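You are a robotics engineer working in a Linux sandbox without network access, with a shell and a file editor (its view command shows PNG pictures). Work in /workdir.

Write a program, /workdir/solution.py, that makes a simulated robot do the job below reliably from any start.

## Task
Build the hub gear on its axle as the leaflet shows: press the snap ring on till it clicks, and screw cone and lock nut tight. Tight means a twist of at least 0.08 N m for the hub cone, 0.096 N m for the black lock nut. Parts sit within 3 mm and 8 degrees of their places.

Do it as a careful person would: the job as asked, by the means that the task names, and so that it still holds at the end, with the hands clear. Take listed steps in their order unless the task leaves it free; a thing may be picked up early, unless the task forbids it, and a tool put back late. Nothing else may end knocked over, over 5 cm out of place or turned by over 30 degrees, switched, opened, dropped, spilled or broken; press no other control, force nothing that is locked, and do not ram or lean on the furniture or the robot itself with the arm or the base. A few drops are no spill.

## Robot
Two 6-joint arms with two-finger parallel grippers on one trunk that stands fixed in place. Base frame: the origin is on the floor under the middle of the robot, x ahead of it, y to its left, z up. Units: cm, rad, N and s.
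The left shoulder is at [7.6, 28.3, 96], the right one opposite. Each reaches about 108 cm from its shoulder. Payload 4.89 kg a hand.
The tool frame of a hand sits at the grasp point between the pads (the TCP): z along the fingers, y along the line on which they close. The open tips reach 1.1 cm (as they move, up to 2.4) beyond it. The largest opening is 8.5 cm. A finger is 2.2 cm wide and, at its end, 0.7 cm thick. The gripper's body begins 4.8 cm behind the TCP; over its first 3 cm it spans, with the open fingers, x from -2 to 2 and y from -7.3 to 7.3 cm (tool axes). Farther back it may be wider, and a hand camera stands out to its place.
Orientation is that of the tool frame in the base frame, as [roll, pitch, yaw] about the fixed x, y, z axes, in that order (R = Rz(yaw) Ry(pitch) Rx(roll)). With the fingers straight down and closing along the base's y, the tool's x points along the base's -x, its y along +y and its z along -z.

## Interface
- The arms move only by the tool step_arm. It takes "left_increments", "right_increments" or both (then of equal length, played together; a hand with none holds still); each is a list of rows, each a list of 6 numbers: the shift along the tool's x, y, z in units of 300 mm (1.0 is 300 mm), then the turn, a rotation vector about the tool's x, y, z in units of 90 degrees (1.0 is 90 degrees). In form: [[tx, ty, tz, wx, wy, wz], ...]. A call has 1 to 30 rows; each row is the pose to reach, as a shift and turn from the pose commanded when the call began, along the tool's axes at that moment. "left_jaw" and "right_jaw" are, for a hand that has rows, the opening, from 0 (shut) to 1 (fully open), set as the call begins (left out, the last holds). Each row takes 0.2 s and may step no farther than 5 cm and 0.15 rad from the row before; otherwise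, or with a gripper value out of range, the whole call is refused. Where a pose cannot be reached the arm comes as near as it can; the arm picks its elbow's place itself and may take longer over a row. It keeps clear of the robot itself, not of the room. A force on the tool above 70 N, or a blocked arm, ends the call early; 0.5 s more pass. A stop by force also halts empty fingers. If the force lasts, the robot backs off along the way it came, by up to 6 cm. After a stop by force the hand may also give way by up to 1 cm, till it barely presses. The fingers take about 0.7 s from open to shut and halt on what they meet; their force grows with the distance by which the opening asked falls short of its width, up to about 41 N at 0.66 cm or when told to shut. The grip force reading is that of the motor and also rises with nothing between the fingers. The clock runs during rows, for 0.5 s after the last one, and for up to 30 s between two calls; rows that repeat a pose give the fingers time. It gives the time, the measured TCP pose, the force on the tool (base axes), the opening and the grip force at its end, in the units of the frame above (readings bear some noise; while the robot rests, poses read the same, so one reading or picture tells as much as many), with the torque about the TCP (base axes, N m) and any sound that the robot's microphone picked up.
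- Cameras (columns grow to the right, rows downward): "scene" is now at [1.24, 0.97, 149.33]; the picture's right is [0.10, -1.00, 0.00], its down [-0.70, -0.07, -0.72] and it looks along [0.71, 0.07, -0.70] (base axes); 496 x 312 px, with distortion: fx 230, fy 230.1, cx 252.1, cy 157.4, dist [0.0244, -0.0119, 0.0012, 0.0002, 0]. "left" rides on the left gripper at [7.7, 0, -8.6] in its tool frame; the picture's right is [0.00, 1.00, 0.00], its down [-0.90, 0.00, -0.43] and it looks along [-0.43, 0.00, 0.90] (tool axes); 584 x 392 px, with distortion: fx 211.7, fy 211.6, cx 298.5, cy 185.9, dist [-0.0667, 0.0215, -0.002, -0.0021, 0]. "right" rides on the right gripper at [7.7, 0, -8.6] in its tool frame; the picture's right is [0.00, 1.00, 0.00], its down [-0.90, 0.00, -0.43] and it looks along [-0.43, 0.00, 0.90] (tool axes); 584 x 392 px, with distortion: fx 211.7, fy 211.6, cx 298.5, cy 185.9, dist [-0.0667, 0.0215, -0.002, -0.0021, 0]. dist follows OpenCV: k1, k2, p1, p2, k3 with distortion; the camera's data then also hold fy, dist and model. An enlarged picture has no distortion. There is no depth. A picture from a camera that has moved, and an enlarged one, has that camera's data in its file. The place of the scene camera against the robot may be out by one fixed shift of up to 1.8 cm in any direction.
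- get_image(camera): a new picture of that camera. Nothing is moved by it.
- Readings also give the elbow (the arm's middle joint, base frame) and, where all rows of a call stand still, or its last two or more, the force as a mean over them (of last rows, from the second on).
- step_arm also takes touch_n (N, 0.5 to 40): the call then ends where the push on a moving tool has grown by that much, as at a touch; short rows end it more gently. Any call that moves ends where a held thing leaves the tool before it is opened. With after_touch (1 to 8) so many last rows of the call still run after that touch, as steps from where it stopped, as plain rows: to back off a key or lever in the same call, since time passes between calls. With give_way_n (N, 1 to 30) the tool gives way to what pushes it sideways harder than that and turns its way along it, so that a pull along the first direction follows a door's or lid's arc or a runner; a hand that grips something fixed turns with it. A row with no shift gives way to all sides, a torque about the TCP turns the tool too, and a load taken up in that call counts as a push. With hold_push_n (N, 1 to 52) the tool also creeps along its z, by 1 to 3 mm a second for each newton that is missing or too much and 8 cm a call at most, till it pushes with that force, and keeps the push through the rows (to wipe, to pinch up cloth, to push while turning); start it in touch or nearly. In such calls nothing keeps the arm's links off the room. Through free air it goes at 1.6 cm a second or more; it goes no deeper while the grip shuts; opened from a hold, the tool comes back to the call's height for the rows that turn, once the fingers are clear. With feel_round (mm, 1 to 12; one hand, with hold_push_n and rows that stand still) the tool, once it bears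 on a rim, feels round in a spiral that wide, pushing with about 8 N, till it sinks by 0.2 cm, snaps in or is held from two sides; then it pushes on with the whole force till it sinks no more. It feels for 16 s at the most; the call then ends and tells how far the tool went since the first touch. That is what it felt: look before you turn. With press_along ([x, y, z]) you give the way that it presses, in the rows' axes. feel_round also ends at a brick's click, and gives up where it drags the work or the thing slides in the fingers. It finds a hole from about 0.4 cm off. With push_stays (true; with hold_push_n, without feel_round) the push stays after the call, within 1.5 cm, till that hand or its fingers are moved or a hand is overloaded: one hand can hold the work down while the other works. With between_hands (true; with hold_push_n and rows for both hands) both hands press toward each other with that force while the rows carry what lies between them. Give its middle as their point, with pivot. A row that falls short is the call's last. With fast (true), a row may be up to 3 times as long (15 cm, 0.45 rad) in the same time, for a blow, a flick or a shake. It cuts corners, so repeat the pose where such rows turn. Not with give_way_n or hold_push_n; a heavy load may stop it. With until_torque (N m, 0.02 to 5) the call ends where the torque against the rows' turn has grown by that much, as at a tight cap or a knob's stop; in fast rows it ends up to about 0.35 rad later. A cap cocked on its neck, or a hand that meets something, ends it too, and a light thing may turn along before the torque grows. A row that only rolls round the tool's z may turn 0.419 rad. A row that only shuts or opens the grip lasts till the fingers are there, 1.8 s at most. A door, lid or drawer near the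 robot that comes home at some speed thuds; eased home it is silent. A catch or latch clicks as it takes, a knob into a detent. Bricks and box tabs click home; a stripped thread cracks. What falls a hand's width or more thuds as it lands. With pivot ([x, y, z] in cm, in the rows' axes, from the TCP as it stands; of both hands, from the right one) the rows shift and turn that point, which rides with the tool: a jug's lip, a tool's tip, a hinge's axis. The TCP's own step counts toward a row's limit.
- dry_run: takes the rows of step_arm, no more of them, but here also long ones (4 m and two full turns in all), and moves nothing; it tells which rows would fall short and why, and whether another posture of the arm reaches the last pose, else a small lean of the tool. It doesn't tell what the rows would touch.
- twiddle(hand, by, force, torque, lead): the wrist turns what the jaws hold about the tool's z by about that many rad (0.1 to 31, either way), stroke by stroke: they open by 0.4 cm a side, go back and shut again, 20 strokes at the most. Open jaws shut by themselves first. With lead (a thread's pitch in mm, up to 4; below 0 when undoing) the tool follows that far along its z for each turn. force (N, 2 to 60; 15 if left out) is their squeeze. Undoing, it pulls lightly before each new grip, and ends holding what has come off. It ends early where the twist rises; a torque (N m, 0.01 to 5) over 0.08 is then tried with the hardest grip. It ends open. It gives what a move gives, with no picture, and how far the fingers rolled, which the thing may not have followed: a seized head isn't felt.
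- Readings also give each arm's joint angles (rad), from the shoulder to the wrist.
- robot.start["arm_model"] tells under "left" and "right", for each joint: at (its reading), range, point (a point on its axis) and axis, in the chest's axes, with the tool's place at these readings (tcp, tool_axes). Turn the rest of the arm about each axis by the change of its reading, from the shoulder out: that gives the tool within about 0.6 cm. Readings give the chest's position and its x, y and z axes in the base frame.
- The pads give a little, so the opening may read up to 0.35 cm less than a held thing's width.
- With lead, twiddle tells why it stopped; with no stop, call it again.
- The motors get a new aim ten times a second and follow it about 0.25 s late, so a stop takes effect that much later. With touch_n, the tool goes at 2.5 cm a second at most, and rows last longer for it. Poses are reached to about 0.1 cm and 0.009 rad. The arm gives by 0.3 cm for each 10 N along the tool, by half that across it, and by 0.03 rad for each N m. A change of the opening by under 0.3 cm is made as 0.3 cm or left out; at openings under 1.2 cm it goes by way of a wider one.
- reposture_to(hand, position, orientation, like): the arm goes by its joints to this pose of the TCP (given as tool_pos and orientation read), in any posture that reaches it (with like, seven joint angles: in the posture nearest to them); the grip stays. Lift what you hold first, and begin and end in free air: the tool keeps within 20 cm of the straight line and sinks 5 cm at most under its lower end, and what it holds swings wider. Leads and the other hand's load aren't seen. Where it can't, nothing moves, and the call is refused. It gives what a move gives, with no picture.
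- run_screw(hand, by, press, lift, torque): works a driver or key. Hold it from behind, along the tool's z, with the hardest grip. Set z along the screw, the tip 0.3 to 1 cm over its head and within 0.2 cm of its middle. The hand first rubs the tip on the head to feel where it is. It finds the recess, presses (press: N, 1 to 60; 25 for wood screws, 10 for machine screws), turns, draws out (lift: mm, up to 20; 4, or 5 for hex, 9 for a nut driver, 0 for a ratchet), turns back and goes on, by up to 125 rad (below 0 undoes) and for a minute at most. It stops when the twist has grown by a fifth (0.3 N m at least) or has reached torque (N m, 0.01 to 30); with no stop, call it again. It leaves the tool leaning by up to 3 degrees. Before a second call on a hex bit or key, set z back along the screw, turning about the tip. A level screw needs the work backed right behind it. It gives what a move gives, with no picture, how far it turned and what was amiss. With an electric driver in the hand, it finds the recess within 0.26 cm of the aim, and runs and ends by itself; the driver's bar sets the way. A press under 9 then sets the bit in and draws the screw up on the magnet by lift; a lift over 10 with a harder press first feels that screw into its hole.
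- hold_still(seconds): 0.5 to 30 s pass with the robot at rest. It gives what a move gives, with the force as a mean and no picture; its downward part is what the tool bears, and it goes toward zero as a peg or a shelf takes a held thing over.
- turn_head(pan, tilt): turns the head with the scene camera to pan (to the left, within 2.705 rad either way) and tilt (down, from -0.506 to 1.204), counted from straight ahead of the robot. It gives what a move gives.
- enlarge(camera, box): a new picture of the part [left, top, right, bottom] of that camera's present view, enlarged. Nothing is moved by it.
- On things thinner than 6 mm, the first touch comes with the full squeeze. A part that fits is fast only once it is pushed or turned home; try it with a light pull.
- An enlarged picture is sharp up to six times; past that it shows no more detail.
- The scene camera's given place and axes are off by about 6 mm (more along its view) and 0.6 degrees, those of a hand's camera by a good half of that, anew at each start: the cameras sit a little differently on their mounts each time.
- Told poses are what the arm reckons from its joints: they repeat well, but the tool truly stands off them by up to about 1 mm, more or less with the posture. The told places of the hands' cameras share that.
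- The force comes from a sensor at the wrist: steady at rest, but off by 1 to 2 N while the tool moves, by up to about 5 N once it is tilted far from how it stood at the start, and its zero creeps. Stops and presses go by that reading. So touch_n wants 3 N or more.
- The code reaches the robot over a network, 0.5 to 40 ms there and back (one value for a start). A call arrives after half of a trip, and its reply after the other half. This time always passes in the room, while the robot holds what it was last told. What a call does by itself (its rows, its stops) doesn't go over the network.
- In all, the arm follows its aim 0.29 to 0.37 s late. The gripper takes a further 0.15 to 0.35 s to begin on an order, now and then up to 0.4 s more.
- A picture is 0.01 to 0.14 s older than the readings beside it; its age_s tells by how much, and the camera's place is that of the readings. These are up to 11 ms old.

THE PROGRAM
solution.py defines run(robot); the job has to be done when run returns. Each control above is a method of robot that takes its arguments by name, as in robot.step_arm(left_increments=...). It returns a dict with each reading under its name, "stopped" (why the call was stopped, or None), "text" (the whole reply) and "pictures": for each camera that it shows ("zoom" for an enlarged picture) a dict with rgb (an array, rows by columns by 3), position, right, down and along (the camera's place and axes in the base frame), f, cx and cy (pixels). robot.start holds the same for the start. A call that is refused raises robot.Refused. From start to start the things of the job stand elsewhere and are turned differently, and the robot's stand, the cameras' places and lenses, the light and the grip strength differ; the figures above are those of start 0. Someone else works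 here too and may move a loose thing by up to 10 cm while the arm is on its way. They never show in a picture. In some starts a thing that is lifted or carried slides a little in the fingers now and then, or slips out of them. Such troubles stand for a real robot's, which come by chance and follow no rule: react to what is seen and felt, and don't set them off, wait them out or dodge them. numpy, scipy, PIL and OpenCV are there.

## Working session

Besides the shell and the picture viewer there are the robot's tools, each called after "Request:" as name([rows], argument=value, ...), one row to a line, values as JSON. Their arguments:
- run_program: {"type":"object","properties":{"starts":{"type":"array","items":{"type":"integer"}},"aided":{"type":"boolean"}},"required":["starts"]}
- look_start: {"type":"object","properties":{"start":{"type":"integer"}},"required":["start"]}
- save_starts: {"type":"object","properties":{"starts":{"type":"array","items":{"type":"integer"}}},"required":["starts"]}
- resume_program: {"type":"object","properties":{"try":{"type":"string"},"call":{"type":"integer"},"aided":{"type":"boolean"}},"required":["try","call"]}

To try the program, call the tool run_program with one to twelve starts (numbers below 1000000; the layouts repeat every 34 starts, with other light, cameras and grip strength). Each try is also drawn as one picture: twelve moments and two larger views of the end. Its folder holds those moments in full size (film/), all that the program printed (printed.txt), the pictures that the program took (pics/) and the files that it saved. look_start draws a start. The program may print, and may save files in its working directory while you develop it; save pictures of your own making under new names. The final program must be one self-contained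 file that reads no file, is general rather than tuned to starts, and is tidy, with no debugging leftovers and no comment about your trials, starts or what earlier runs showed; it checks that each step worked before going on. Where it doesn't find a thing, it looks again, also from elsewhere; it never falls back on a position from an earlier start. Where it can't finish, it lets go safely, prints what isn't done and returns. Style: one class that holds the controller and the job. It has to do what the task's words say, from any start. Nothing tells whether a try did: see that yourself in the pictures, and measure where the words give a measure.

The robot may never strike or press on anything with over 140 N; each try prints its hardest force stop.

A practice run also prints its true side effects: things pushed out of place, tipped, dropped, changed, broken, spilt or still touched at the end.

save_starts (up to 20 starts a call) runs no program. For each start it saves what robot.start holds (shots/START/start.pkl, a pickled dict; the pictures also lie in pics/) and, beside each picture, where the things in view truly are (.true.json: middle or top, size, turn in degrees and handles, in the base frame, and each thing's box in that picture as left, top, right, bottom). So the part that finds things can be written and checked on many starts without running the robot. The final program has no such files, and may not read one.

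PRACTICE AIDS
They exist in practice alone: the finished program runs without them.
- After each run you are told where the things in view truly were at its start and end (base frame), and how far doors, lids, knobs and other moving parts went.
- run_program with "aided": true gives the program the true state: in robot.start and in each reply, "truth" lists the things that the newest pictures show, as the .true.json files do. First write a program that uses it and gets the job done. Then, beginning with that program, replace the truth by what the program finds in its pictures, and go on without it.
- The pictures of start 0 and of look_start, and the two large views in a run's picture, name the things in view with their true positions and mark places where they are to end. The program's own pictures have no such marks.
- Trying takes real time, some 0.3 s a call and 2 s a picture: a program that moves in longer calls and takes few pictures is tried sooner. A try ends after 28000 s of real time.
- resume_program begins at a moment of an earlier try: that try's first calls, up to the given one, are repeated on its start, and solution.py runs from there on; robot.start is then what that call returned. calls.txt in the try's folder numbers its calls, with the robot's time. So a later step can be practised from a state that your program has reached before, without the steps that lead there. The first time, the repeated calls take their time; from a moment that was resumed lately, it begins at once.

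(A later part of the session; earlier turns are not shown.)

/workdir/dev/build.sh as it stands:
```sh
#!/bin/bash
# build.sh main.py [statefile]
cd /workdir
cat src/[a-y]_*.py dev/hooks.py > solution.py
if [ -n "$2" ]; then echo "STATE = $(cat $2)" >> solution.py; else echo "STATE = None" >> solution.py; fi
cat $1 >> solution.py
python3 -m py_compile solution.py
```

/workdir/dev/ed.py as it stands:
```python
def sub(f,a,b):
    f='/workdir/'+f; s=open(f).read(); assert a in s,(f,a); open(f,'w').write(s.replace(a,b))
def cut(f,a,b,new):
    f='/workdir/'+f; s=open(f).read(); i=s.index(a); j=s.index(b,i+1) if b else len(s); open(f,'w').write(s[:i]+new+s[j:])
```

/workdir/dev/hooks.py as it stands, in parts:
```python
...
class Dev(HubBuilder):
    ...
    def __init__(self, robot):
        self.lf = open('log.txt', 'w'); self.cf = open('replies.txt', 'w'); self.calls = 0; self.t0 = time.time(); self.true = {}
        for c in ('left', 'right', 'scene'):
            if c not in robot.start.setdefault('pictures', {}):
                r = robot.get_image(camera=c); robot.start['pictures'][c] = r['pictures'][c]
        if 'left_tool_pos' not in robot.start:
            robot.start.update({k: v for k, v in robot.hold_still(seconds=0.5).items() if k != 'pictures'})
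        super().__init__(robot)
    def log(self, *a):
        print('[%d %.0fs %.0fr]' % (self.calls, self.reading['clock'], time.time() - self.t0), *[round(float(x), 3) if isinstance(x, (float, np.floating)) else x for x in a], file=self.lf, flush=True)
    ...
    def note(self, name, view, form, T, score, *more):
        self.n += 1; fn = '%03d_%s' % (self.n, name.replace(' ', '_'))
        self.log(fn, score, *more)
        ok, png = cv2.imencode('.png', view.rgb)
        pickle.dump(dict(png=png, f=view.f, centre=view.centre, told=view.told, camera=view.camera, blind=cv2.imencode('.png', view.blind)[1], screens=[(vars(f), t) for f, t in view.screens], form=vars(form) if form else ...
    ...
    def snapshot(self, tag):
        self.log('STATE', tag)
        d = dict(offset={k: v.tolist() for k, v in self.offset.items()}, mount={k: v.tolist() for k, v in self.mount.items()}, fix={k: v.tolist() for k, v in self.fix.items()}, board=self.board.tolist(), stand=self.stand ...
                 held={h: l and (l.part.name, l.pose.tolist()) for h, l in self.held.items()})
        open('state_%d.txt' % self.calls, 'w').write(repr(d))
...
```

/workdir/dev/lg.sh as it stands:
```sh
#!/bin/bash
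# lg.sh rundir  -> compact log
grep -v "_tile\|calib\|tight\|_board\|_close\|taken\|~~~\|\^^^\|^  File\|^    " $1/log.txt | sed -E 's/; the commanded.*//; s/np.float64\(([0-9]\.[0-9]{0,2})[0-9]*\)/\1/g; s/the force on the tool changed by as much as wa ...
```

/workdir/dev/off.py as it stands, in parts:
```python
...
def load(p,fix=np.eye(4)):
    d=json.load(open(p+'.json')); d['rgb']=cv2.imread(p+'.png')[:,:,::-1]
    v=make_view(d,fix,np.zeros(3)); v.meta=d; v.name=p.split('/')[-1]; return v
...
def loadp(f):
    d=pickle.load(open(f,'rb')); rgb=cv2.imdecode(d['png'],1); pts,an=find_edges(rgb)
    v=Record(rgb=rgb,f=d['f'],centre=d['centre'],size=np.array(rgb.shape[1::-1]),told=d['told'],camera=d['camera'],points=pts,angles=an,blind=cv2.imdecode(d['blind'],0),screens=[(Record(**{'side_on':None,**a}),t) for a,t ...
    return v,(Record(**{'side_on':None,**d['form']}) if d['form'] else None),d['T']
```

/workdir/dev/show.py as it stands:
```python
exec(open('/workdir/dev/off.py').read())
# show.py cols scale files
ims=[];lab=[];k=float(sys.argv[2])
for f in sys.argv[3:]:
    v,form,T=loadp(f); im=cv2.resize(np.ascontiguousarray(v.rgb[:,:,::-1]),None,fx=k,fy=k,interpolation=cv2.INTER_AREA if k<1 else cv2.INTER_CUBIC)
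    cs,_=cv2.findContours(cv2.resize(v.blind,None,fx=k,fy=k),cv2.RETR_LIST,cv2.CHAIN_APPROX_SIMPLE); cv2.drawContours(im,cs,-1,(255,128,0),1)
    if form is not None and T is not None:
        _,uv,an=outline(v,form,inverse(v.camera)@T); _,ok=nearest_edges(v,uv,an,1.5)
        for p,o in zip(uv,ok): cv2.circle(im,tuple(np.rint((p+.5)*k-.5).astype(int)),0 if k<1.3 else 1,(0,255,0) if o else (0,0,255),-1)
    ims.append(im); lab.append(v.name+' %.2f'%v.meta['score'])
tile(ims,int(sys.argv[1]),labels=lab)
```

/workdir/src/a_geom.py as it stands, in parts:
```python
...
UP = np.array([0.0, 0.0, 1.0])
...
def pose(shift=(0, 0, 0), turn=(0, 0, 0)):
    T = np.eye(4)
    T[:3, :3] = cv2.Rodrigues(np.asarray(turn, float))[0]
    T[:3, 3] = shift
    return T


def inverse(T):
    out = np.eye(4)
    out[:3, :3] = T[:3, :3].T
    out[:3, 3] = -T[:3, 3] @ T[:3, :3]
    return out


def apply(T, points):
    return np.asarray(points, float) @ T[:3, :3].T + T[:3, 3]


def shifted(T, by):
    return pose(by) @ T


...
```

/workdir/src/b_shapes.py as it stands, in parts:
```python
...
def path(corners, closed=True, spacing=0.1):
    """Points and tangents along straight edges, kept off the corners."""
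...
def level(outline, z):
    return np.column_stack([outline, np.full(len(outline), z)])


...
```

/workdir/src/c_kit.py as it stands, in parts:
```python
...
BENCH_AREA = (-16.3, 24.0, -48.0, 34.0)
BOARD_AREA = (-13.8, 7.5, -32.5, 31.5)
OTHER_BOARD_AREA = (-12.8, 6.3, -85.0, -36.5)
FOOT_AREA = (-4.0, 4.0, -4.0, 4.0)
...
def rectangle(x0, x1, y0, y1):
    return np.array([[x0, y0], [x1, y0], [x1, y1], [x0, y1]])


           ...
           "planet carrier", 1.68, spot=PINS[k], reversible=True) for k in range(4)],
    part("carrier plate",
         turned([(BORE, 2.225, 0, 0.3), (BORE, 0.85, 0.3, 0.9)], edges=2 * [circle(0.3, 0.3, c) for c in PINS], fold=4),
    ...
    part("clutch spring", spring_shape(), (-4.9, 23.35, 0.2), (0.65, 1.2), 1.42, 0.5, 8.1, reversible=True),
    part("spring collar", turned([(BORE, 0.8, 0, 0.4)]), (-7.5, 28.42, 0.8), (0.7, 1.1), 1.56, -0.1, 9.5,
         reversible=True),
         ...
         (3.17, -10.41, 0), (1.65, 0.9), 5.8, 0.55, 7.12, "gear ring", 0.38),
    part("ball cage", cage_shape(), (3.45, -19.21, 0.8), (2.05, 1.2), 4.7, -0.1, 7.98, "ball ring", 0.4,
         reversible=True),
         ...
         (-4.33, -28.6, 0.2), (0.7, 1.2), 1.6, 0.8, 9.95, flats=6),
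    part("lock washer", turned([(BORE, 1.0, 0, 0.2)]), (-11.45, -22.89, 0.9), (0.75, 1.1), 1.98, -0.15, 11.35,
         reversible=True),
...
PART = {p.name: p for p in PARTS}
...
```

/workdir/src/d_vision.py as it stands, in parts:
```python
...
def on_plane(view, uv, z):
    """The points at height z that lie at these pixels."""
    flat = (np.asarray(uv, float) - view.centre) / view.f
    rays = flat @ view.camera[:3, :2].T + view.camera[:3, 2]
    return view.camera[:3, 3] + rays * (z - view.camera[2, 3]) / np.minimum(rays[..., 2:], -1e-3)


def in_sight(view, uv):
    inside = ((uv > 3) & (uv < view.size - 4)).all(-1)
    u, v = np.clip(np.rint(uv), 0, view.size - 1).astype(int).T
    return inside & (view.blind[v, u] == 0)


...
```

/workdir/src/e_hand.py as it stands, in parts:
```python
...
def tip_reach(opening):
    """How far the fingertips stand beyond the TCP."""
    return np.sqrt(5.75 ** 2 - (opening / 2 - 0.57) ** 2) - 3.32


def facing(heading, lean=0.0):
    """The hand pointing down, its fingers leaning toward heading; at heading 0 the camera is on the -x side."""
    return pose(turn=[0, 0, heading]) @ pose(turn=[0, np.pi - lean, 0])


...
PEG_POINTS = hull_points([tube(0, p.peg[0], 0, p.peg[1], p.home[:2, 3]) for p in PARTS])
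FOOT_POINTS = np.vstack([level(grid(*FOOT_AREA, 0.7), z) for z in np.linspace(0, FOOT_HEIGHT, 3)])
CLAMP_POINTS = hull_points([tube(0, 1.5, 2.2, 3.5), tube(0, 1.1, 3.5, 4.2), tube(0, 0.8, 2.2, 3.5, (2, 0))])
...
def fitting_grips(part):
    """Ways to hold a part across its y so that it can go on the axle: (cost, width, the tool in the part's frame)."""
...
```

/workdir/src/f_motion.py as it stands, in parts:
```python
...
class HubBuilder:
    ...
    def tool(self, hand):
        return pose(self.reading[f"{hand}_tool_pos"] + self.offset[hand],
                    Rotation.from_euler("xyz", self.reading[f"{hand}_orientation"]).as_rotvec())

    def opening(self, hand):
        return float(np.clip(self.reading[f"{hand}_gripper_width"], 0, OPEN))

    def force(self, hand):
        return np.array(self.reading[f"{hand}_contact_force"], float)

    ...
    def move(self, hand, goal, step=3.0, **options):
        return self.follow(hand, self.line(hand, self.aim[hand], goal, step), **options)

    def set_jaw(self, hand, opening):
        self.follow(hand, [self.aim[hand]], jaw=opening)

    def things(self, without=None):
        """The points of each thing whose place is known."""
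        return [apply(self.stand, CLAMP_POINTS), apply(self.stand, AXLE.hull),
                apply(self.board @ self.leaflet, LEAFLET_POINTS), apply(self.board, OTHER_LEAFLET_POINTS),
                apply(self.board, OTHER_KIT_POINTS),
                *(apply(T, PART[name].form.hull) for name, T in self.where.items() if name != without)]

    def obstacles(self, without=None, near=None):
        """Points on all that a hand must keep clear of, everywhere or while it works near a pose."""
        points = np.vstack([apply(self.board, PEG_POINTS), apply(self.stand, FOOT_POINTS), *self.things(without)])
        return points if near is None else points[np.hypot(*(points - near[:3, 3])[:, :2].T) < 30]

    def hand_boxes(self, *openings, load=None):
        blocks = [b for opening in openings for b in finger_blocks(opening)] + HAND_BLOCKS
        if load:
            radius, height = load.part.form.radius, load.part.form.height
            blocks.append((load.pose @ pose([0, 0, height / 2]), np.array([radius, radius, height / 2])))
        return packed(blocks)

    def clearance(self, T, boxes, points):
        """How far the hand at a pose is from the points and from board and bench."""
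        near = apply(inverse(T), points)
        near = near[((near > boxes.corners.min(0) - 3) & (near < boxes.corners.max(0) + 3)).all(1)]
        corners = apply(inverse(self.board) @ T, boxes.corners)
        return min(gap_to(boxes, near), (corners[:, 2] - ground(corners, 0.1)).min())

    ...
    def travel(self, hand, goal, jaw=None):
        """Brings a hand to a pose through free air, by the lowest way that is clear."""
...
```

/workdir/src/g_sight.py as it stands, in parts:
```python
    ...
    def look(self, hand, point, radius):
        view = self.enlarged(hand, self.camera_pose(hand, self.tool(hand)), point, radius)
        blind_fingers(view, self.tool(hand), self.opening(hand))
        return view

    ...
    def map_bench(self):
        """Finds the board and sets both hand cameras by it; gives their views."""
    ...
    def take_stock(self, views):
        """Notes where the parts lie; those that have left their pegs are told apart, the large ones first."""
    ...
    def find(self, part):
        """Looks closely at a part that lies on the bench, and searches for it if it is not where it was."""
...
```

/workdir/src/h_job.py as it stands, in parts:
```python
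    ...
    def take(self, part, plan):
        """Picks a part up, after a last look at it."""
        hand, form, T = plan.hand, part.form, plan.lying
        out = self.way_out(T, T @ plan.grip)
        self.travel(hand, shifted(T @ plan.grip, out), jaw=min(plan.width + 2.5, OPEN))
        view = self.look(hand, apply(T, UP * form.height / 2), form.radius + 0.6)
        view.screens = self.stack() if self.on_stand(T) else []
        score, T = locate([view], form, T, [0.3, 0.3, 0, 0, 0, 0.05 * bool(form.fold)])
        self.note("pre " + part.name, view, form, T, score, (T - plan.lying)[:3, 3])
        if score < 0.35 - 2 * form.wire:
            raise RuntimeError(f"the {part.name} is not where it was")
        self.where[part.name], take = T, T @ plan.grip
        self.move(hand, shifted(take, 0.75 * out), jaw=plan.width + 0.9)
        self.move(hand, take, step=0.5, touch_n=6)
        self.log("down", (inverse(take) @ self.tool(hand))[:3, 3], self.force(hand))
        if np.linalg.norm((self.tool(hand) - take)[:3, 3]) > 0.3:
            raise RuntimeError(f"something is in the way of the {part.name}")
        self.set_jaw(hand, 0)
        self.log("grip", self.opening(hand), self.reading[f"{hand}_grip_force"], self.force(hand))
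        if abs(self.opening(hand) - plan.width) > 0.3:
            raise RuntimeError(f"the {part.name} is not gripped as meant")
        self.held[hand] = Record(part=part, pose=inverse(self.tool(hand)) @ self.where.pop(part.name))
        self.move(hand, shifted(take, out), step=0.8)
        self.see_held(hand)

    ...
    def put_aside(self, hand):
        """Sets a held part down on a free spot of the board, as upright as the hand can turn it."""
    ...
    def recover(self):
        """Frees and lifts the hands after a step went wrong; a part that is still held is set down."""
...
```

View /workdir/pics/m.png

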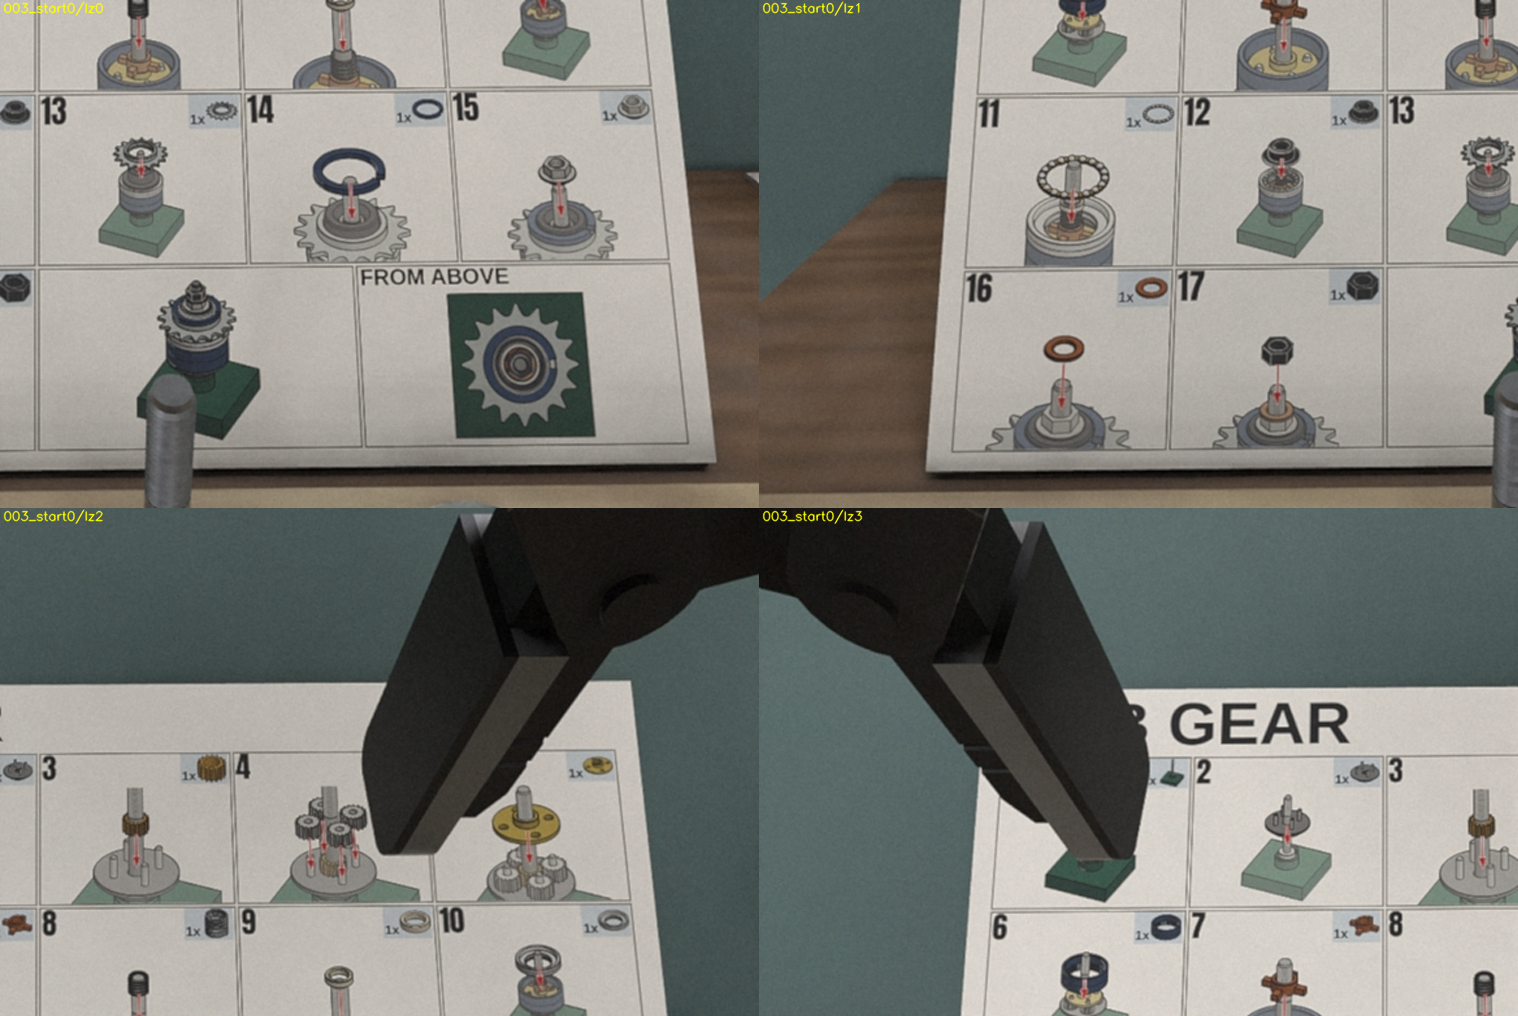

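```bash
cd /workdir; dev/lg.sh runs/017_start2 | uniq -f2 | grep -B3 -A3 TROUBLE | cut -c1-170; echo; dev/lg.sh runs/018_start8 | uniq -f2 | grep -B4 -A6 TROUBLE | cut -c1-170; echo; python3 - <<'E'
import re,glob
for f in sorted(glob.glob('/workdir/runs/01[78]_start*/log.txt')):
    for l in open(f):
        m=re.search(r'(\d+_held_\S+) (\S+) \[(.*?)\] \[(.*?)\](.*)',l)
        if m:
            a=list(map(float,m[3].split()));b=list(map(float,m[4].split()))
            if max(map(abs,a))>.2 or max(map(abs,b[:2]))>4: print(f.split('/')[3],m[1],m[2],[round(x,2) for x in a],[round(x) for x in b],m[5][-8:])
E
```

```text
117 grip 1.52 37.5 [-0.5 -0.1 0. ]
119 049_held_planet_gear_1 0.79 [0.00 -0.05 0.00] [-0.27 0.74 -0.27] TRUE [-10.15 8.04] z [3.9 4.9] yaw -0 tilt 0
120 >> step_arm ['stopped in row 9 (left hand): the held thing left the tool
120 TROUBLE the left hand did not get where it was sent
128 050_find_planet_gear_1 0.04 [-9.67 7.52 -0.02] 0.0
140 candidate [-10.15 8.25] 0.59
146 053_find_planet_gear_1 0.83 [-10.18 8.14 0.42] 0.28
--
151 grip 1.52 38.0 [0. 0.4 0.1]
153 057_held_planet_gear_1 0.87 [-0.00 -0.00 -0.00] [-0.33 -0.06 -0.41] TRUE [-10.14 8.13] z [3.9 4.9] yaw -40 tilt 0
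154 >> step_arm ['heard: thud', 'stopped in row 16 (left hand): the held thing left the tool
154 TROUBLE the left hand did not get where it was sent
162 058_find_planet_gear_1 0.61 [-5.69 5.30 0.03] 0.0
162 PLAN planet gear 1 left lean 0 cost 0.2 drop 0.0 gap 0.54 spare 6.4
164 061_pre_planet_gear_1 0.90 [0.00 -0.02 0. ]

153 down [0.04 0.01 -0.04] [-0.4 0.1 -0.3]
154 grip 1.52 39.9 [-0.1 -0.2 0. ]
156 061_held_planet_gear_3 0.81 [-0.01 -0.02 -0.01] [-0.06 0.34 -0.10] TRUE [-10.19 18.05] z [3.9 4.9] yaw -0 tilt 0
158 062_held_planet_gear_3 0.24 [0.02 -0.02 0.03] [-0.21 -0.56 -1.62] TRUE [1.23 0.66] z [14.5 15.5] yaw 12 tilt 1
158 TROUBLE the planet gear 3 sits badly in the fingers
159 ASIDE [-7.56 4.61] 0.28 180.0
170 063_find_planet_gear_3 0.68 [-7.59 4.62 0.04] 0.0
170 PLAN planet gear 3 right lean 0 cost 0.4 drop 0.0 gap 0.55 spare 10.6
172 066_pre_planet_gear_3 0.88 [-0.01 0.01 0. ]
174 down [-0.04 0.00 -0.01] [0.1 0. 0.8]
175 grip 1.48 40.3 [0.4 0.3 1.2]

018_start16 097_held_clutch_spring 0.551 [0.12, 0.12, 0.05] [-1, -8, -2] 6 tilt 0
```

```bash
cd /workdir; python3 dev/show.py 3 0.9 runs/018_start8/061_* runs/018_start8/062_* runs/018_start14/073_* runs/018_start6/096_* runs/018_start10/101_* runs/018_start12/144_*
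```

```text
(no output)
```

View /workdir/pics/m.png

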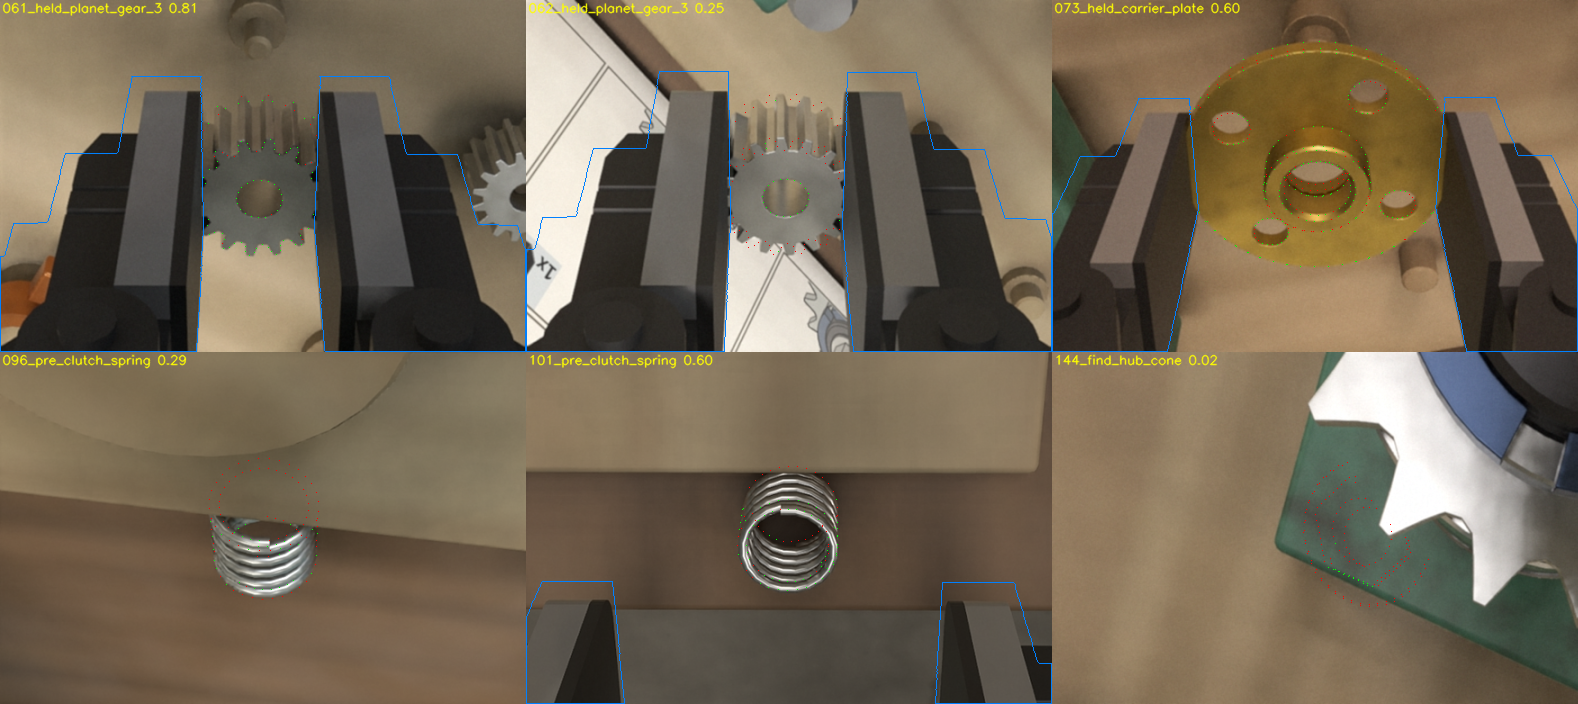

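```bash
cd /workdir; sed -n 1,54p dev/off.py | cut -c1-220; cat > dev/t.py <<'E'
exec(open('/workdir/dev/off.py').read())
for d in sorted(glob.glob('runs/018_start*'))+['runs/017_start1','runs/017_start15','runs/017_start18']:
    V=[loadp(f)[0] for f in sorted(glob.glob(d+'/*_tile.pkl'))]
    if not V: continue
    B=V[0].meta['board']
    P=np.vstack([apply(inverse(B),on_plane(v,v.points[in_sight(v,v.points)],B[2,3]-.03)) for v in V])
    out=[]
    for ax,c,lo,hi in ((0,-13.8,-30,30),(0,7.5,-30,30),(1,-32.5,-12,6),(1,31.5,-12,6),(1,-36.5,-11,5)):
        q=P[(np.abs(P[:,ax]-c)<1.2)&(P[:,1-ax]>lo)&(P[:,1-ax]<hi),ax]
        xs=np.arange(c-1,c+1,.02); h=[(np.abs(q-x)<.05).sum() for x in xs]; out.append('%.2f(%d)'%(xs[np.argmax(h)],max(h)))
    print(d,*out)
E
python3 dev/t.py
```

```text
import glob,json,sys,os,time
for f in sorted(glob.glob('/workdir/src/[a-e]_*.py')): exec(compile(open(f).read(),f,'exec'))
np.set_printoptions(suppress=True,linewidth=170,precision=3)
def load(p,fix=np.eye(4)):
    d=json.load(open(p+'.json')); d['rgb']=cv2.imread(p+'.png')[:,:,::-1]
    v=make_view(d,fix,np.zeros(3)); v.meta=d; v.name=p.split('/')[-1]; return v
def draw(v,items,edges=False,scale=1,crop=None):
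    im=cv2.resize(np.ascontiguousarray(v.rgb[:,:,::-1]),None,fx=scale,fy=scale,interpolation=cv2.INTER_CUBIC)
    P=lambda p:tuple(np.rint((p+.5)*scale-.5).astype(int))
    if edges:
        for p in v.points: cv2.circle(im,P(p),0,(255,255,0),-1)
    for form,T in items:
        _,uv,an=outline(v,form,inverse(v.camera)@T); _,ok=nearest_edges(v,uv,an,1.5)
        for p,o in zip(uv,ok): cv2.circle(im,P(p),1 if scale>1 else 0,(0,255,0) if o else (0,0,255),-1)
    if crop:
        form,T=items[0]; m=apply(T,[0,0,form.height/2]); c=project(v,m)
        r=1.25*np.hypot(form.radius,form.height/2)*v.f/apply(inverse(v.camera),m)[2]
        k=crop/(2*r)
        im=cv2.warpAffine(np.ascontiguousarray(v.rgb[:,:,::-1]),np.array([[k,0,crop/2-k*c[0]],[0,k,crop/2-k*c[1]]]),(crop,crop),flags=cv2.INTER_LINEAR)
        for form,T in items:
            _,uv,an=outline(v,form,inverse(v.camera)@T); _,ok=nearest_edges(v,uv,an,1.5)
            for p,o in zip(uv,ok):
                q=np.rint((p-c)*k+crop/2).astype(int); cv2.rectangle(im,tuple(q),tuple(q+(crop>250)),(0,255,0) if o else (0,0,255),-1)
    return im
def tile(ims,cols,out='/workdir/pics/m.png',labels=None):
    H=max(i.shape[0] for i in ims);W=max(i.shape[1] for i in ims); rows=(len(ims)+cols-1)//cols
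    o=np.zeros((rows*H,cols*W,3),np.uint8)
    for k,i in enumerate(ims):
        o[k//cols*H:k//cols*H+i.shape[0],k%cols*W:k%cols*W+i.shape[1]]=i
        if labels: cv2.putText(o,labels[k],(k%cols*W+2,k//cols*H+12),0,0.42,(0,255,255),1,cv2.LINE_AA)
    cv2.imwrite(out,o)
def ortho(v,T,half,size=440,grid=None,halfy=None):
    """plane z=0 of frame T; x up the page is T's x, right is -y"""
    hy=halfy or half; k=size/(2*half); W=int(2*hy*k)
    a,b=np.meshgrid(hy-(np.arange(W)+.5)/k,half-(np.arange(size)+.5)/k)
    uv=project(v,apply(T,np.stack([b,a,0*a],-1))).astype(np.float32)
    g=cv2.remap(np.ascontiguousarray(v.rgb[:,:,::-1]),uv[...,0],uv[...,1],cv2.INTER_LINEAR)
    g=(255*(g/255.)**.75).astype(np.uint8)
    if grid:
        for t in np.arange(-int(hy/grid),int(hy/grid)+1)*grid:
            u=min(W-1,int((hy-t)*k)); g[::5,u]=(255,255,0); cv2.putText(g,'%g'%round(t,2),(u-8,size-3),0,.35,(255,255,255))
        for t in np.arange(-int(half/grid),int(half/grid)+1)*grid:
            u=min(size-1,int((half-t)*k)); g[u,::5]=(255,255,0); cv2.putText(g,'%g'%round(t,2),(0,u+4),0,.35,(255,255,255))
    return g
def tri(obs):
    A=np.zeros((3,3));b=np.zeros(3)
    for v,uv in obs:
        d=unit(v.camera[:3,:3]@np.r_[(np.array(uv)-v.centre)/v.f,1]); M=np.eye(3)-np.outer(d,d); A+=M; b+=M@v.camera[:3,3]
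    return np.linalg.solve(A,b)
import pickle
def loadp(f):
    d=pickle.load(open(f,'rb')); rgb=cv2.imdecode(d['png'],1); pts,an=find_edges(rgb)
    v=Record(rgb=rgb,f=d['f'],centre=d['centre'],size=np.array(rgb.shape[1::-1]),told=d['told'],camera=d['camera'],points=pts,angles=an,blind=cv2.imdecode(d['blind'],0),screens=[(Record(**{'side_on':None,**a}),t) for a,t
    return v,(Record(**{'side_on':None,**d['form']}) if d['form'] else None),d['T']
runs/018_start0 -13.72(6527) 7.62(4017) -32.34(931) 31.58(857) -36.38(630)
runs/018_start10 -13.68(6540) 7.64(3338) -32.36(876) 31.58(1063) -36.42(651)
runs/018_start12 -13.68(5842) 7.64(3521) -32.36(943) 31.58(944) -36.38(719)
runs/018_start14 -13.70(6162) 7.64(3809) -32.38(939) 31.58(952) -36.42(739)
runs/018_start16 -13.70(7099) 7.64(3794) -32.34(929) 31.62(976) -36.44(615)
runs/018_start17 -13.68(5301) 7.64(2307) -32.38(703) 31.62(938) -36.42(644)
runs/018_start19 -13.68(5762) 7.66(3424) -32.36(948) 31.56(905) -36.42(655)
runs/018_start2 -13.68(5772) 7.64(3446) -32.38(770) 31.58(980) -36.42(681)
runs/018_start6 -13.70(6194) 7.62(3459) -32.38(942) 31.60(1018) -36.42(663)
runs/018_start8 -13.70(6954) 7.64(3969) -32.38(810) 31.56(1009) -36.38(615)
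runs/017_start1 -13.70(6928) 7.64(3627) -32.38(887) 31.56(1042) -36.40(619)
runs/017_start15 -13.68(5237) 7.66(2179) -32.38(691) 31.60(978) -36.40(626)
runs/017_start18 -13.72(6498) 7.64(3628) -32.40(684) 31.58(1084) -36.42(601)
```

```bash
cd /workdir; cat > dev/t.py <<'E'
exec(open('/workdir/dev/ed.py').read())
sub('src/c_kit.py','BOARD_AREA = (-13.8, 7.5, -32.5, 31.5)\nOTHER_BOARD_AREA = (-12.8, 6.3, -85.0, -36.5)','BOARD_AREA = (-13.74, 7.68, -32.42, 31.62)\nOTHER_BOARD_AREA = (-12.8, 6.3, -85.0, -36.36)')
sub('src/e_hand.py','FOOT_POINTS =','EDGE_POINTS = np.vstack([path(level(rectangle(*area), 0), spacing=0.35)[:, :3]\n                         for area in (BOARD_AREA, OTHER_BOARD_AREA)])\nFOOT_POINTS =')
sub('src/f_motion.py','np.vstack([apply(self.board, PEG_POINTS), apply(self.stand, FOOT_POINTS), *self.things(without)])','np.vstack([apply(self.board, PEG_POINTS), apply(self.board, EDGE_POINTS),\n                            apply(self.stand, FOOT_POINTS), *self.things(without)])')
E
python3 dev/t.py
python3 - <<'E'
import pickle
print({round(pickle.load(open(f'/workdir/shots/{k}/start.pkl','rb'))['left_tool_pos'][0],2):k for k in range(20)})
E
cat > dev/exp8.py <<'E'

def run(robot):
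    s = Dev(robot); rng = np.random.default_rng(int(robot.start['left_tool_pos'][0] * 100))
    try:
        s.take_stock(s.map_bench())
        for name in ('carrier plate', 'lock washer', 'spring collar', 'ball cage', 'snap ring'):
          try:
            part = PART[name]; s.snapshot(name)
            plan = s.plan(part, fitting_grips(part), []); s.take(part, plan); s.put_aside(plan.hand); s.find(part)
            for lean in (0, rng.choice([0.09, 0.28])):
                g = [(0, part.width, pose(UP * 0.1) @ facing(0, lean) @ pose([-0.8 * (lean > 0), 0, -tip_reach(part.width)]))]
                plan = s.plan(part, g, [])
                if not plan: s.log('no plan', lean); continue
                hand = plan.hand; take = plan.lying @ plan.grip
                take = shifted(take, -UP * s.clearance(take, s.hand_boxes(part.width), np.zeros((0, 3))))
                s.travel(hand, shifted(take, UP * 3), jaw=part.width + 0.9)
                s.move(hand, shifted(take, UP * 0.3)); s.move(hand, shifted(take, -UP * 0.5), step=0.08, touch_n=4)
                s.log('TOUCH lean', lean, 'tips', s.clearance(s.tool(hand), s.hand_boxes(s.opening(hand)), np.zeros((0, 3))), s.force(hand))
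                for h in (0.22, 0.14, 0.07, 0.0):
                    if h > part.shoulder - 0.05: continue
                    s.move(hand, shifted(take, UP * 1.0), jaw=part.width + 0.9); s.move(hand, shifted(take, UP * h), step=0.5)
                    a = (s.tool(hand) - take)[2, 3]
                    s.set_jaw(hand, part.width - 0.7)
                    s.log('GRIP', name, h, a, (s.tool(hand) - take)[2, 3], s.opening(hand), s.reading[hand + '_grip_force'], s.force(hand))
                    s.note('grip', s.look(hand, plan.lying[:3, 3], part.form.radius + 1), part.form, plan.lying, 0)
                    s.set_jaw(hand, part.width + 0.9)
                s.move(hand, shifted(take, UP * 3.5))
          except RuntimeError as e:
            s.log('TROUBLE', e); s.recover()
    except Exception:
        s.log(traceback.format_exc()); print("CRASH")
E
dev/build.sh dev/exp8.py
```

```text
{61.38: 0, 64.39: 1, 63.32: 2, 58.69: 3, 55.15: 4, 64.75: 5, 70.15: 6, 54.23: 7, 59.18: 8, 61.32: 9, 56.34: 10, 53.1: 11, 62.51: 12, 56.35: 13, 55.9: 14, 56.18: 15, 61.84: 16, 63.06: 17, 53.11: 18, 54.83: 19}
```

Request:
run_program(starts=[14,3,4,5], aided=true)

```text
start 14: the program ran to its end; ended at 593 s after 323 calls; force stops 0; side effects: none; picture: runs/019_start14/film.png
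truly, at the start (base frame, cm): planet carrier middle [95.1, 24.5, 76.6], turned -84.0 degrees; sun gear middle [95.2, 30.8, 76.1], turned -84.0 degrees; planet gear middle [81.7, 20.5, 76.1], turned -84.0 degrees; planet gear middle [81.2, 25.4, 76.1], turned -84.0 degrees; planet gear middle [80.7, 30.4, 76.1], turned -84.0 degrees; planet gear middle [80.3, 35.4, 76.1], turned -84.0 degrees; carrier plate middle [87.9, 23.1, 76.4], turned -84.0 degrees; gear ring middle [100.3, 45.3, 75.1], turned 171.0 degrees; clutch middle [87.8, 30.4, 76.2], turned -84.0 degrees; clutch spring middle [78.6, 24.0, 75.9], turned 101.0 degrees; spring collar middle [82.4, 40.9, 76.2], turned -84.0 degrees; ball ring middle [81.0, 12.1, 75.9], turned 166.0 degrees; ball cage middle [98.1, -5.4, 76.3], turned -84.0 degrees; driver middle [106.5, -14.5, 75.2], turned 35.0 degrees; hub sprocket middle [86.9, 1.2, 76.1], turned -84.0 degrees; lock washer middle [83.6, -10.5, 76.2], turned -84.0 degrees
truly, at the end (base frame, cm): planet carrier middle [95.1, 24.5, 76.6], turned -84.0 degrees; sun gear middle [95.2, 30.8, 76.1], turned -84.0 degrees; planet gear middle [81.7, 20.5, 76.1], turned -84.0 degrees; planet gear middle [81.2, 25.4, 76.1], turned -84.0 degrees; planet gear middle [80.8, 30.4, 76.1], turned -84.0 degrees; planet gear middle [80.3, 35.4, 76.1], turned -84.0 degrees; carrier plate middle [84.9, 17.2, 75.6], turned 109.0 degrees; gear ring middle [100.3, 45.3, 75.1], turned 171.0 degrees; clutch middle [87.8, 30.4, 76.2], turned -84.0 degrees; clutch spring middle [78.6, 24.0, 75.9], turned 101.0 degrees; spring collar middle [84.2, -4.9, 75.4], turned 83.0 degrees; ball ring middle [81.0, 12.1, 75.9], turned 166.0 degrees; ball cage middle [85.7, 8.4, 75.5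], turned -127.0 degrees; driver middle [106.5, -14.5, 75.2], turned 35.0 degrees; hub sprocket middle [86.9, 1.2, 76.1], turned -84.0 degrees; lock washer middle [83.1, -8.2, 75.3], turned 16.0 degrees

start 3: the program ran to its end; ended at 634 s after 391 calls; force stops 0; side effects: none; picture: runs/019_start3/film.png
truly, at the start (base frame, cm): planet carrier middle [96.1, 36.2, 75.4], turned 172.0 degrees; sun gear middle [89.4, 26.6, 76.1], turned -85.0 degrees; planet gear middle [75.9, 16.4, 76.1], turned -85.0 degrees; planet gear middle [75.4, 21.4, 76.1], turned -85.0 degrees; planet gear middle [75.0, 26.4, 76.1], turned -85.0 degrees; planet gear middle [74.5, 31.3, 76.1], turned -85.0 degrees; carrier plate middle [82.1, 18.9, 76.4], turned -85.0 degrees; gear ring middle [83.8, 40.1, 76.3], turned -21.0 degrees; clutch middle [82.0, 26.3, 76.2], turned -85.0 degrees; clutch spring middle [75.1, 11.1, 75.9], turned -52.0 degrees; spring collar middle [76.8, 36.8, 76.2], turned -85.0 degrees; ball ring middle [90.8, -0.9, 75.9], turned -85.0 degrees; ball cage middle [91.9, -9.6, 76.3], turned -85.0 degrees; driver middle [100.9, -20.8, 75.2], turned -25.0 degrees; hub sprocket middle [80.8, -3.0, 76.1], turned -85.0 degrees; lock washer middle [77.4, -14.6, 76.2], turned -85.0 degrees
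truly, at the end (base frame, cm): planet carrier middle [96.1, 36.2, 75.4], turned 172.0 degrees; sun gear middle [89.4, 26.6, 76.1], turned -85.0 degrees; planet gear middle [75.9, 16.4, 76.1], turned -85.0 degrees; planet gear middle [75.4, 21.4, 76.1], turned -85.0 degrees; planet gear middle [75.0, 26.4, 76.1], turned -85.0 degrees; planet gear middle [74.6, 31.3, 76.1], turned -85.0 degrees; carrier plate middle [76.6, 5.5, 75.6], turned 109.0 degrees; gear ring middle [83.8, 40.1, 76.3], turned -21.0 degrees; clutch middle [82.0, 26.3, 76.2], turned -85.0 degrees; clutch spring middle [75.1, 11.1, 75.9], turned -52.0 degrees; spring collar middle [77.8, -8.9, 75.4], turned 93.0 degrees; ball ring middle [90.8, -0.9, 75.9], turned -85.0 degrees; ball cage middle [81.6, -17.5, 75.5], turned -175.0 degrees; driver middle [100.9, -20.8, 75.2], turned -25.0 degrees; hub sprocket middle [80.7, -2.9, 76.1], turned -84.0 degrees; lock washer middle [78.9, 13.1, 75.3], turned 127.0 degrees

start 4: the program ran to its end; ended at 613 s after 385 calls; force stops 0; side effects: none; picture: runs/019_start4/film.png
truly, at the start (base frame, cm): planet carrier middle [79.9, 50.1, 75.4], turned 77.0 degrees; sun gear middle [75.3, 39.9, 76.1], turned -79.0 degrees; planet gear middle [62.8, 28.4, 76.1], turned -79.0 degrees; planet gear middle [61.9, 33.3, 76.1], turned -79.0 degrees; planet gear middle [60.9, 38.2, 76.1], turned -79.0 degrees; planet gear middle [60.0, 43.1, 76.1], turned -79.0 degrees; carrier plate middle [68.7, 31.5, 76.4], turned -79.0 degrees; gear ring middle [67.8, 53.7, 76.2], turned -70.0 degrees; clutch middle [68.0, 38.8, 76.2], turned -79.0 degrees; clutch spring middle [56.6, 45.7, 75.9], turned 52.0 degrees; spring collar middle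 [61.7, 48.8, 76.2], turned -79.0 degrees; ball ring middle [75.8, 32.9, 75.9], turned 177.0 degrees; ball cage middle [81.3, 4.1, 76.3], turned -79.0 degrees; driver middle [86.2, -2.6, 76.3], turned -18.0 degrees; hub sprocket middle [69.6, 9.6, 76.1], turned -79.0 degrees; lock washer middle [67.3, -2.3, 76.2], turned -79.0 degrees
truly, at the end (base frame, cm): planet carrier middle [79.9, 50.1, 75.4], turned 77.0 degrees; sun gear middle [75.3, 39.9, 76.1], turned -79.0 degrees; planet gear middle [62.8, 28.4, 76.1], turned -79.0 degrees; planet gear middle [61.9, 33.3, 76.1], turned -79.0 degrees; planet gear middle [61.0, 38.2, 76.1], turned -79.0 degrees; planet gear middle [60.0, 43.1, 76.1], turned -79.0 degrees; carrier plate middle [65.0, 23.8, 75.6], turned 113.0 degrees; gear ring middle [67.8, 53.8, 76.2], turned -70.0 degrees; clutch middle [68.0, 38.8, 76.2], turned -79.0 degrees; clutch spring middle [56.6, 45.7, 75.9], turned 52.0 degrees; spring collar middle [67.8, 16.8, 75.4], turned 106.0 degrees; ball ring middle [75.8, 32.9, 75.9], turned 177.0 degrees; ball cage middle [76.6, 5.1, 75.5], turned 134.0 degrees; driver middle [86.2, -2.6, 76.3], turned -18.0 degrees; hub sprocket middle [69.6, 9.6, 76.1], turned -79.0 degrees; lock washer middle [67.4, 3.2, 75.3], turned 128.0 degrees

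start 5: the program ran to its end; ended at 521 s after 325 calls; force stops 0; side effects: none; picture: runs/019_start5/film.png
truly, at the start (base frame, cm): planet carrier middle [82.3, 28.9, 76.6], turned -84.0 degrees; sun gear middle [82.3, 35.2, 76.1], turned -84.0 degrees; planet gear middle [69.0, 24.7, 76.1], turned -84.0 degrees; planet gear middle [68.4, 29.7, 76.1], turned -84.0 degrees; planet gear middle [67.9, 34.7, 76.1], turned -84.0 degrees; planet gear middle [67.4, 39.6, 76.1], turned -84.0 degrees; carrier plate middle [75.1, 27.4, 76.4], turned -84.0 degrees; gear ring middle [87.1, 44.8, 75.8], turned -68.0 degrees; clutch middle [74.9, 34.7, 76.2], turned -84.0 degrees; clutch spring middle [76.1, 46.8, 75.9], turned 111.0 degrees; spring collar middle [69.5, 45.2, 76.2], turned -84.0 degrees; ball ring middle [66.7, 18.0, 75.9], turned 24.0 degrees; ball cage middle [85.5, -1.0, 76.3], turned -84.0 degrees; driver middle [86.1, -9.3, 76.3], turned -84.0 degrees; hub sprocket middle [74.3, 5.5, 76.1], turned -84.0 degrees; lock washer middle [71.1, -6.2, 76.2], turned -84.0 degrees
truly, at the end (base frame, cm): planet carrier middle [82.3, 28.9, 76.6], turned -84.0 degrees; sun gear middle [82.4, 35.2, 76.1], turned -84.0 degrees; planet gear middle [69.0, 24.7, 76.1], turned -84.0 degrees; planet gear middle [68.5, 29.7, 76.1], turned -84.0 degrees; planet gear middle [67.9, 34.7, 76.1], turned -84.0 degrees; planet gear middle [67.4, 39.6, 76.1], turned -84.0 degrees; carrier plate middle [71.5, 12.6, 75.6], turned 92.0 degrees; gear ring middle [87.2, 44.8, 75.8], turned -68.0 degrees; clutch middle [75.0, 34.7, 76.2], turned -84.0 degrees; clutch spring middle [76.1, 46.8, 75.9], turned 111.0 degrees; spring collar middle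 [71.9, 18.8, 75.4], turned 95.0 degrees; ball ring middle [71.5, 18.2, 75.9], turned 25.0 degrees; ball cage middle [80.2, 1.7, 75.5], turned 129.0 degrees; driver middle [86.1, -9.3, 76.3], turned -84.0 degrees; hub sprocket middle [74.3, 5.5, 76.1], turned -84.0 degrees; lock washer middle [71.5, -1.0, 75.3], turned 122.0 degrees
```

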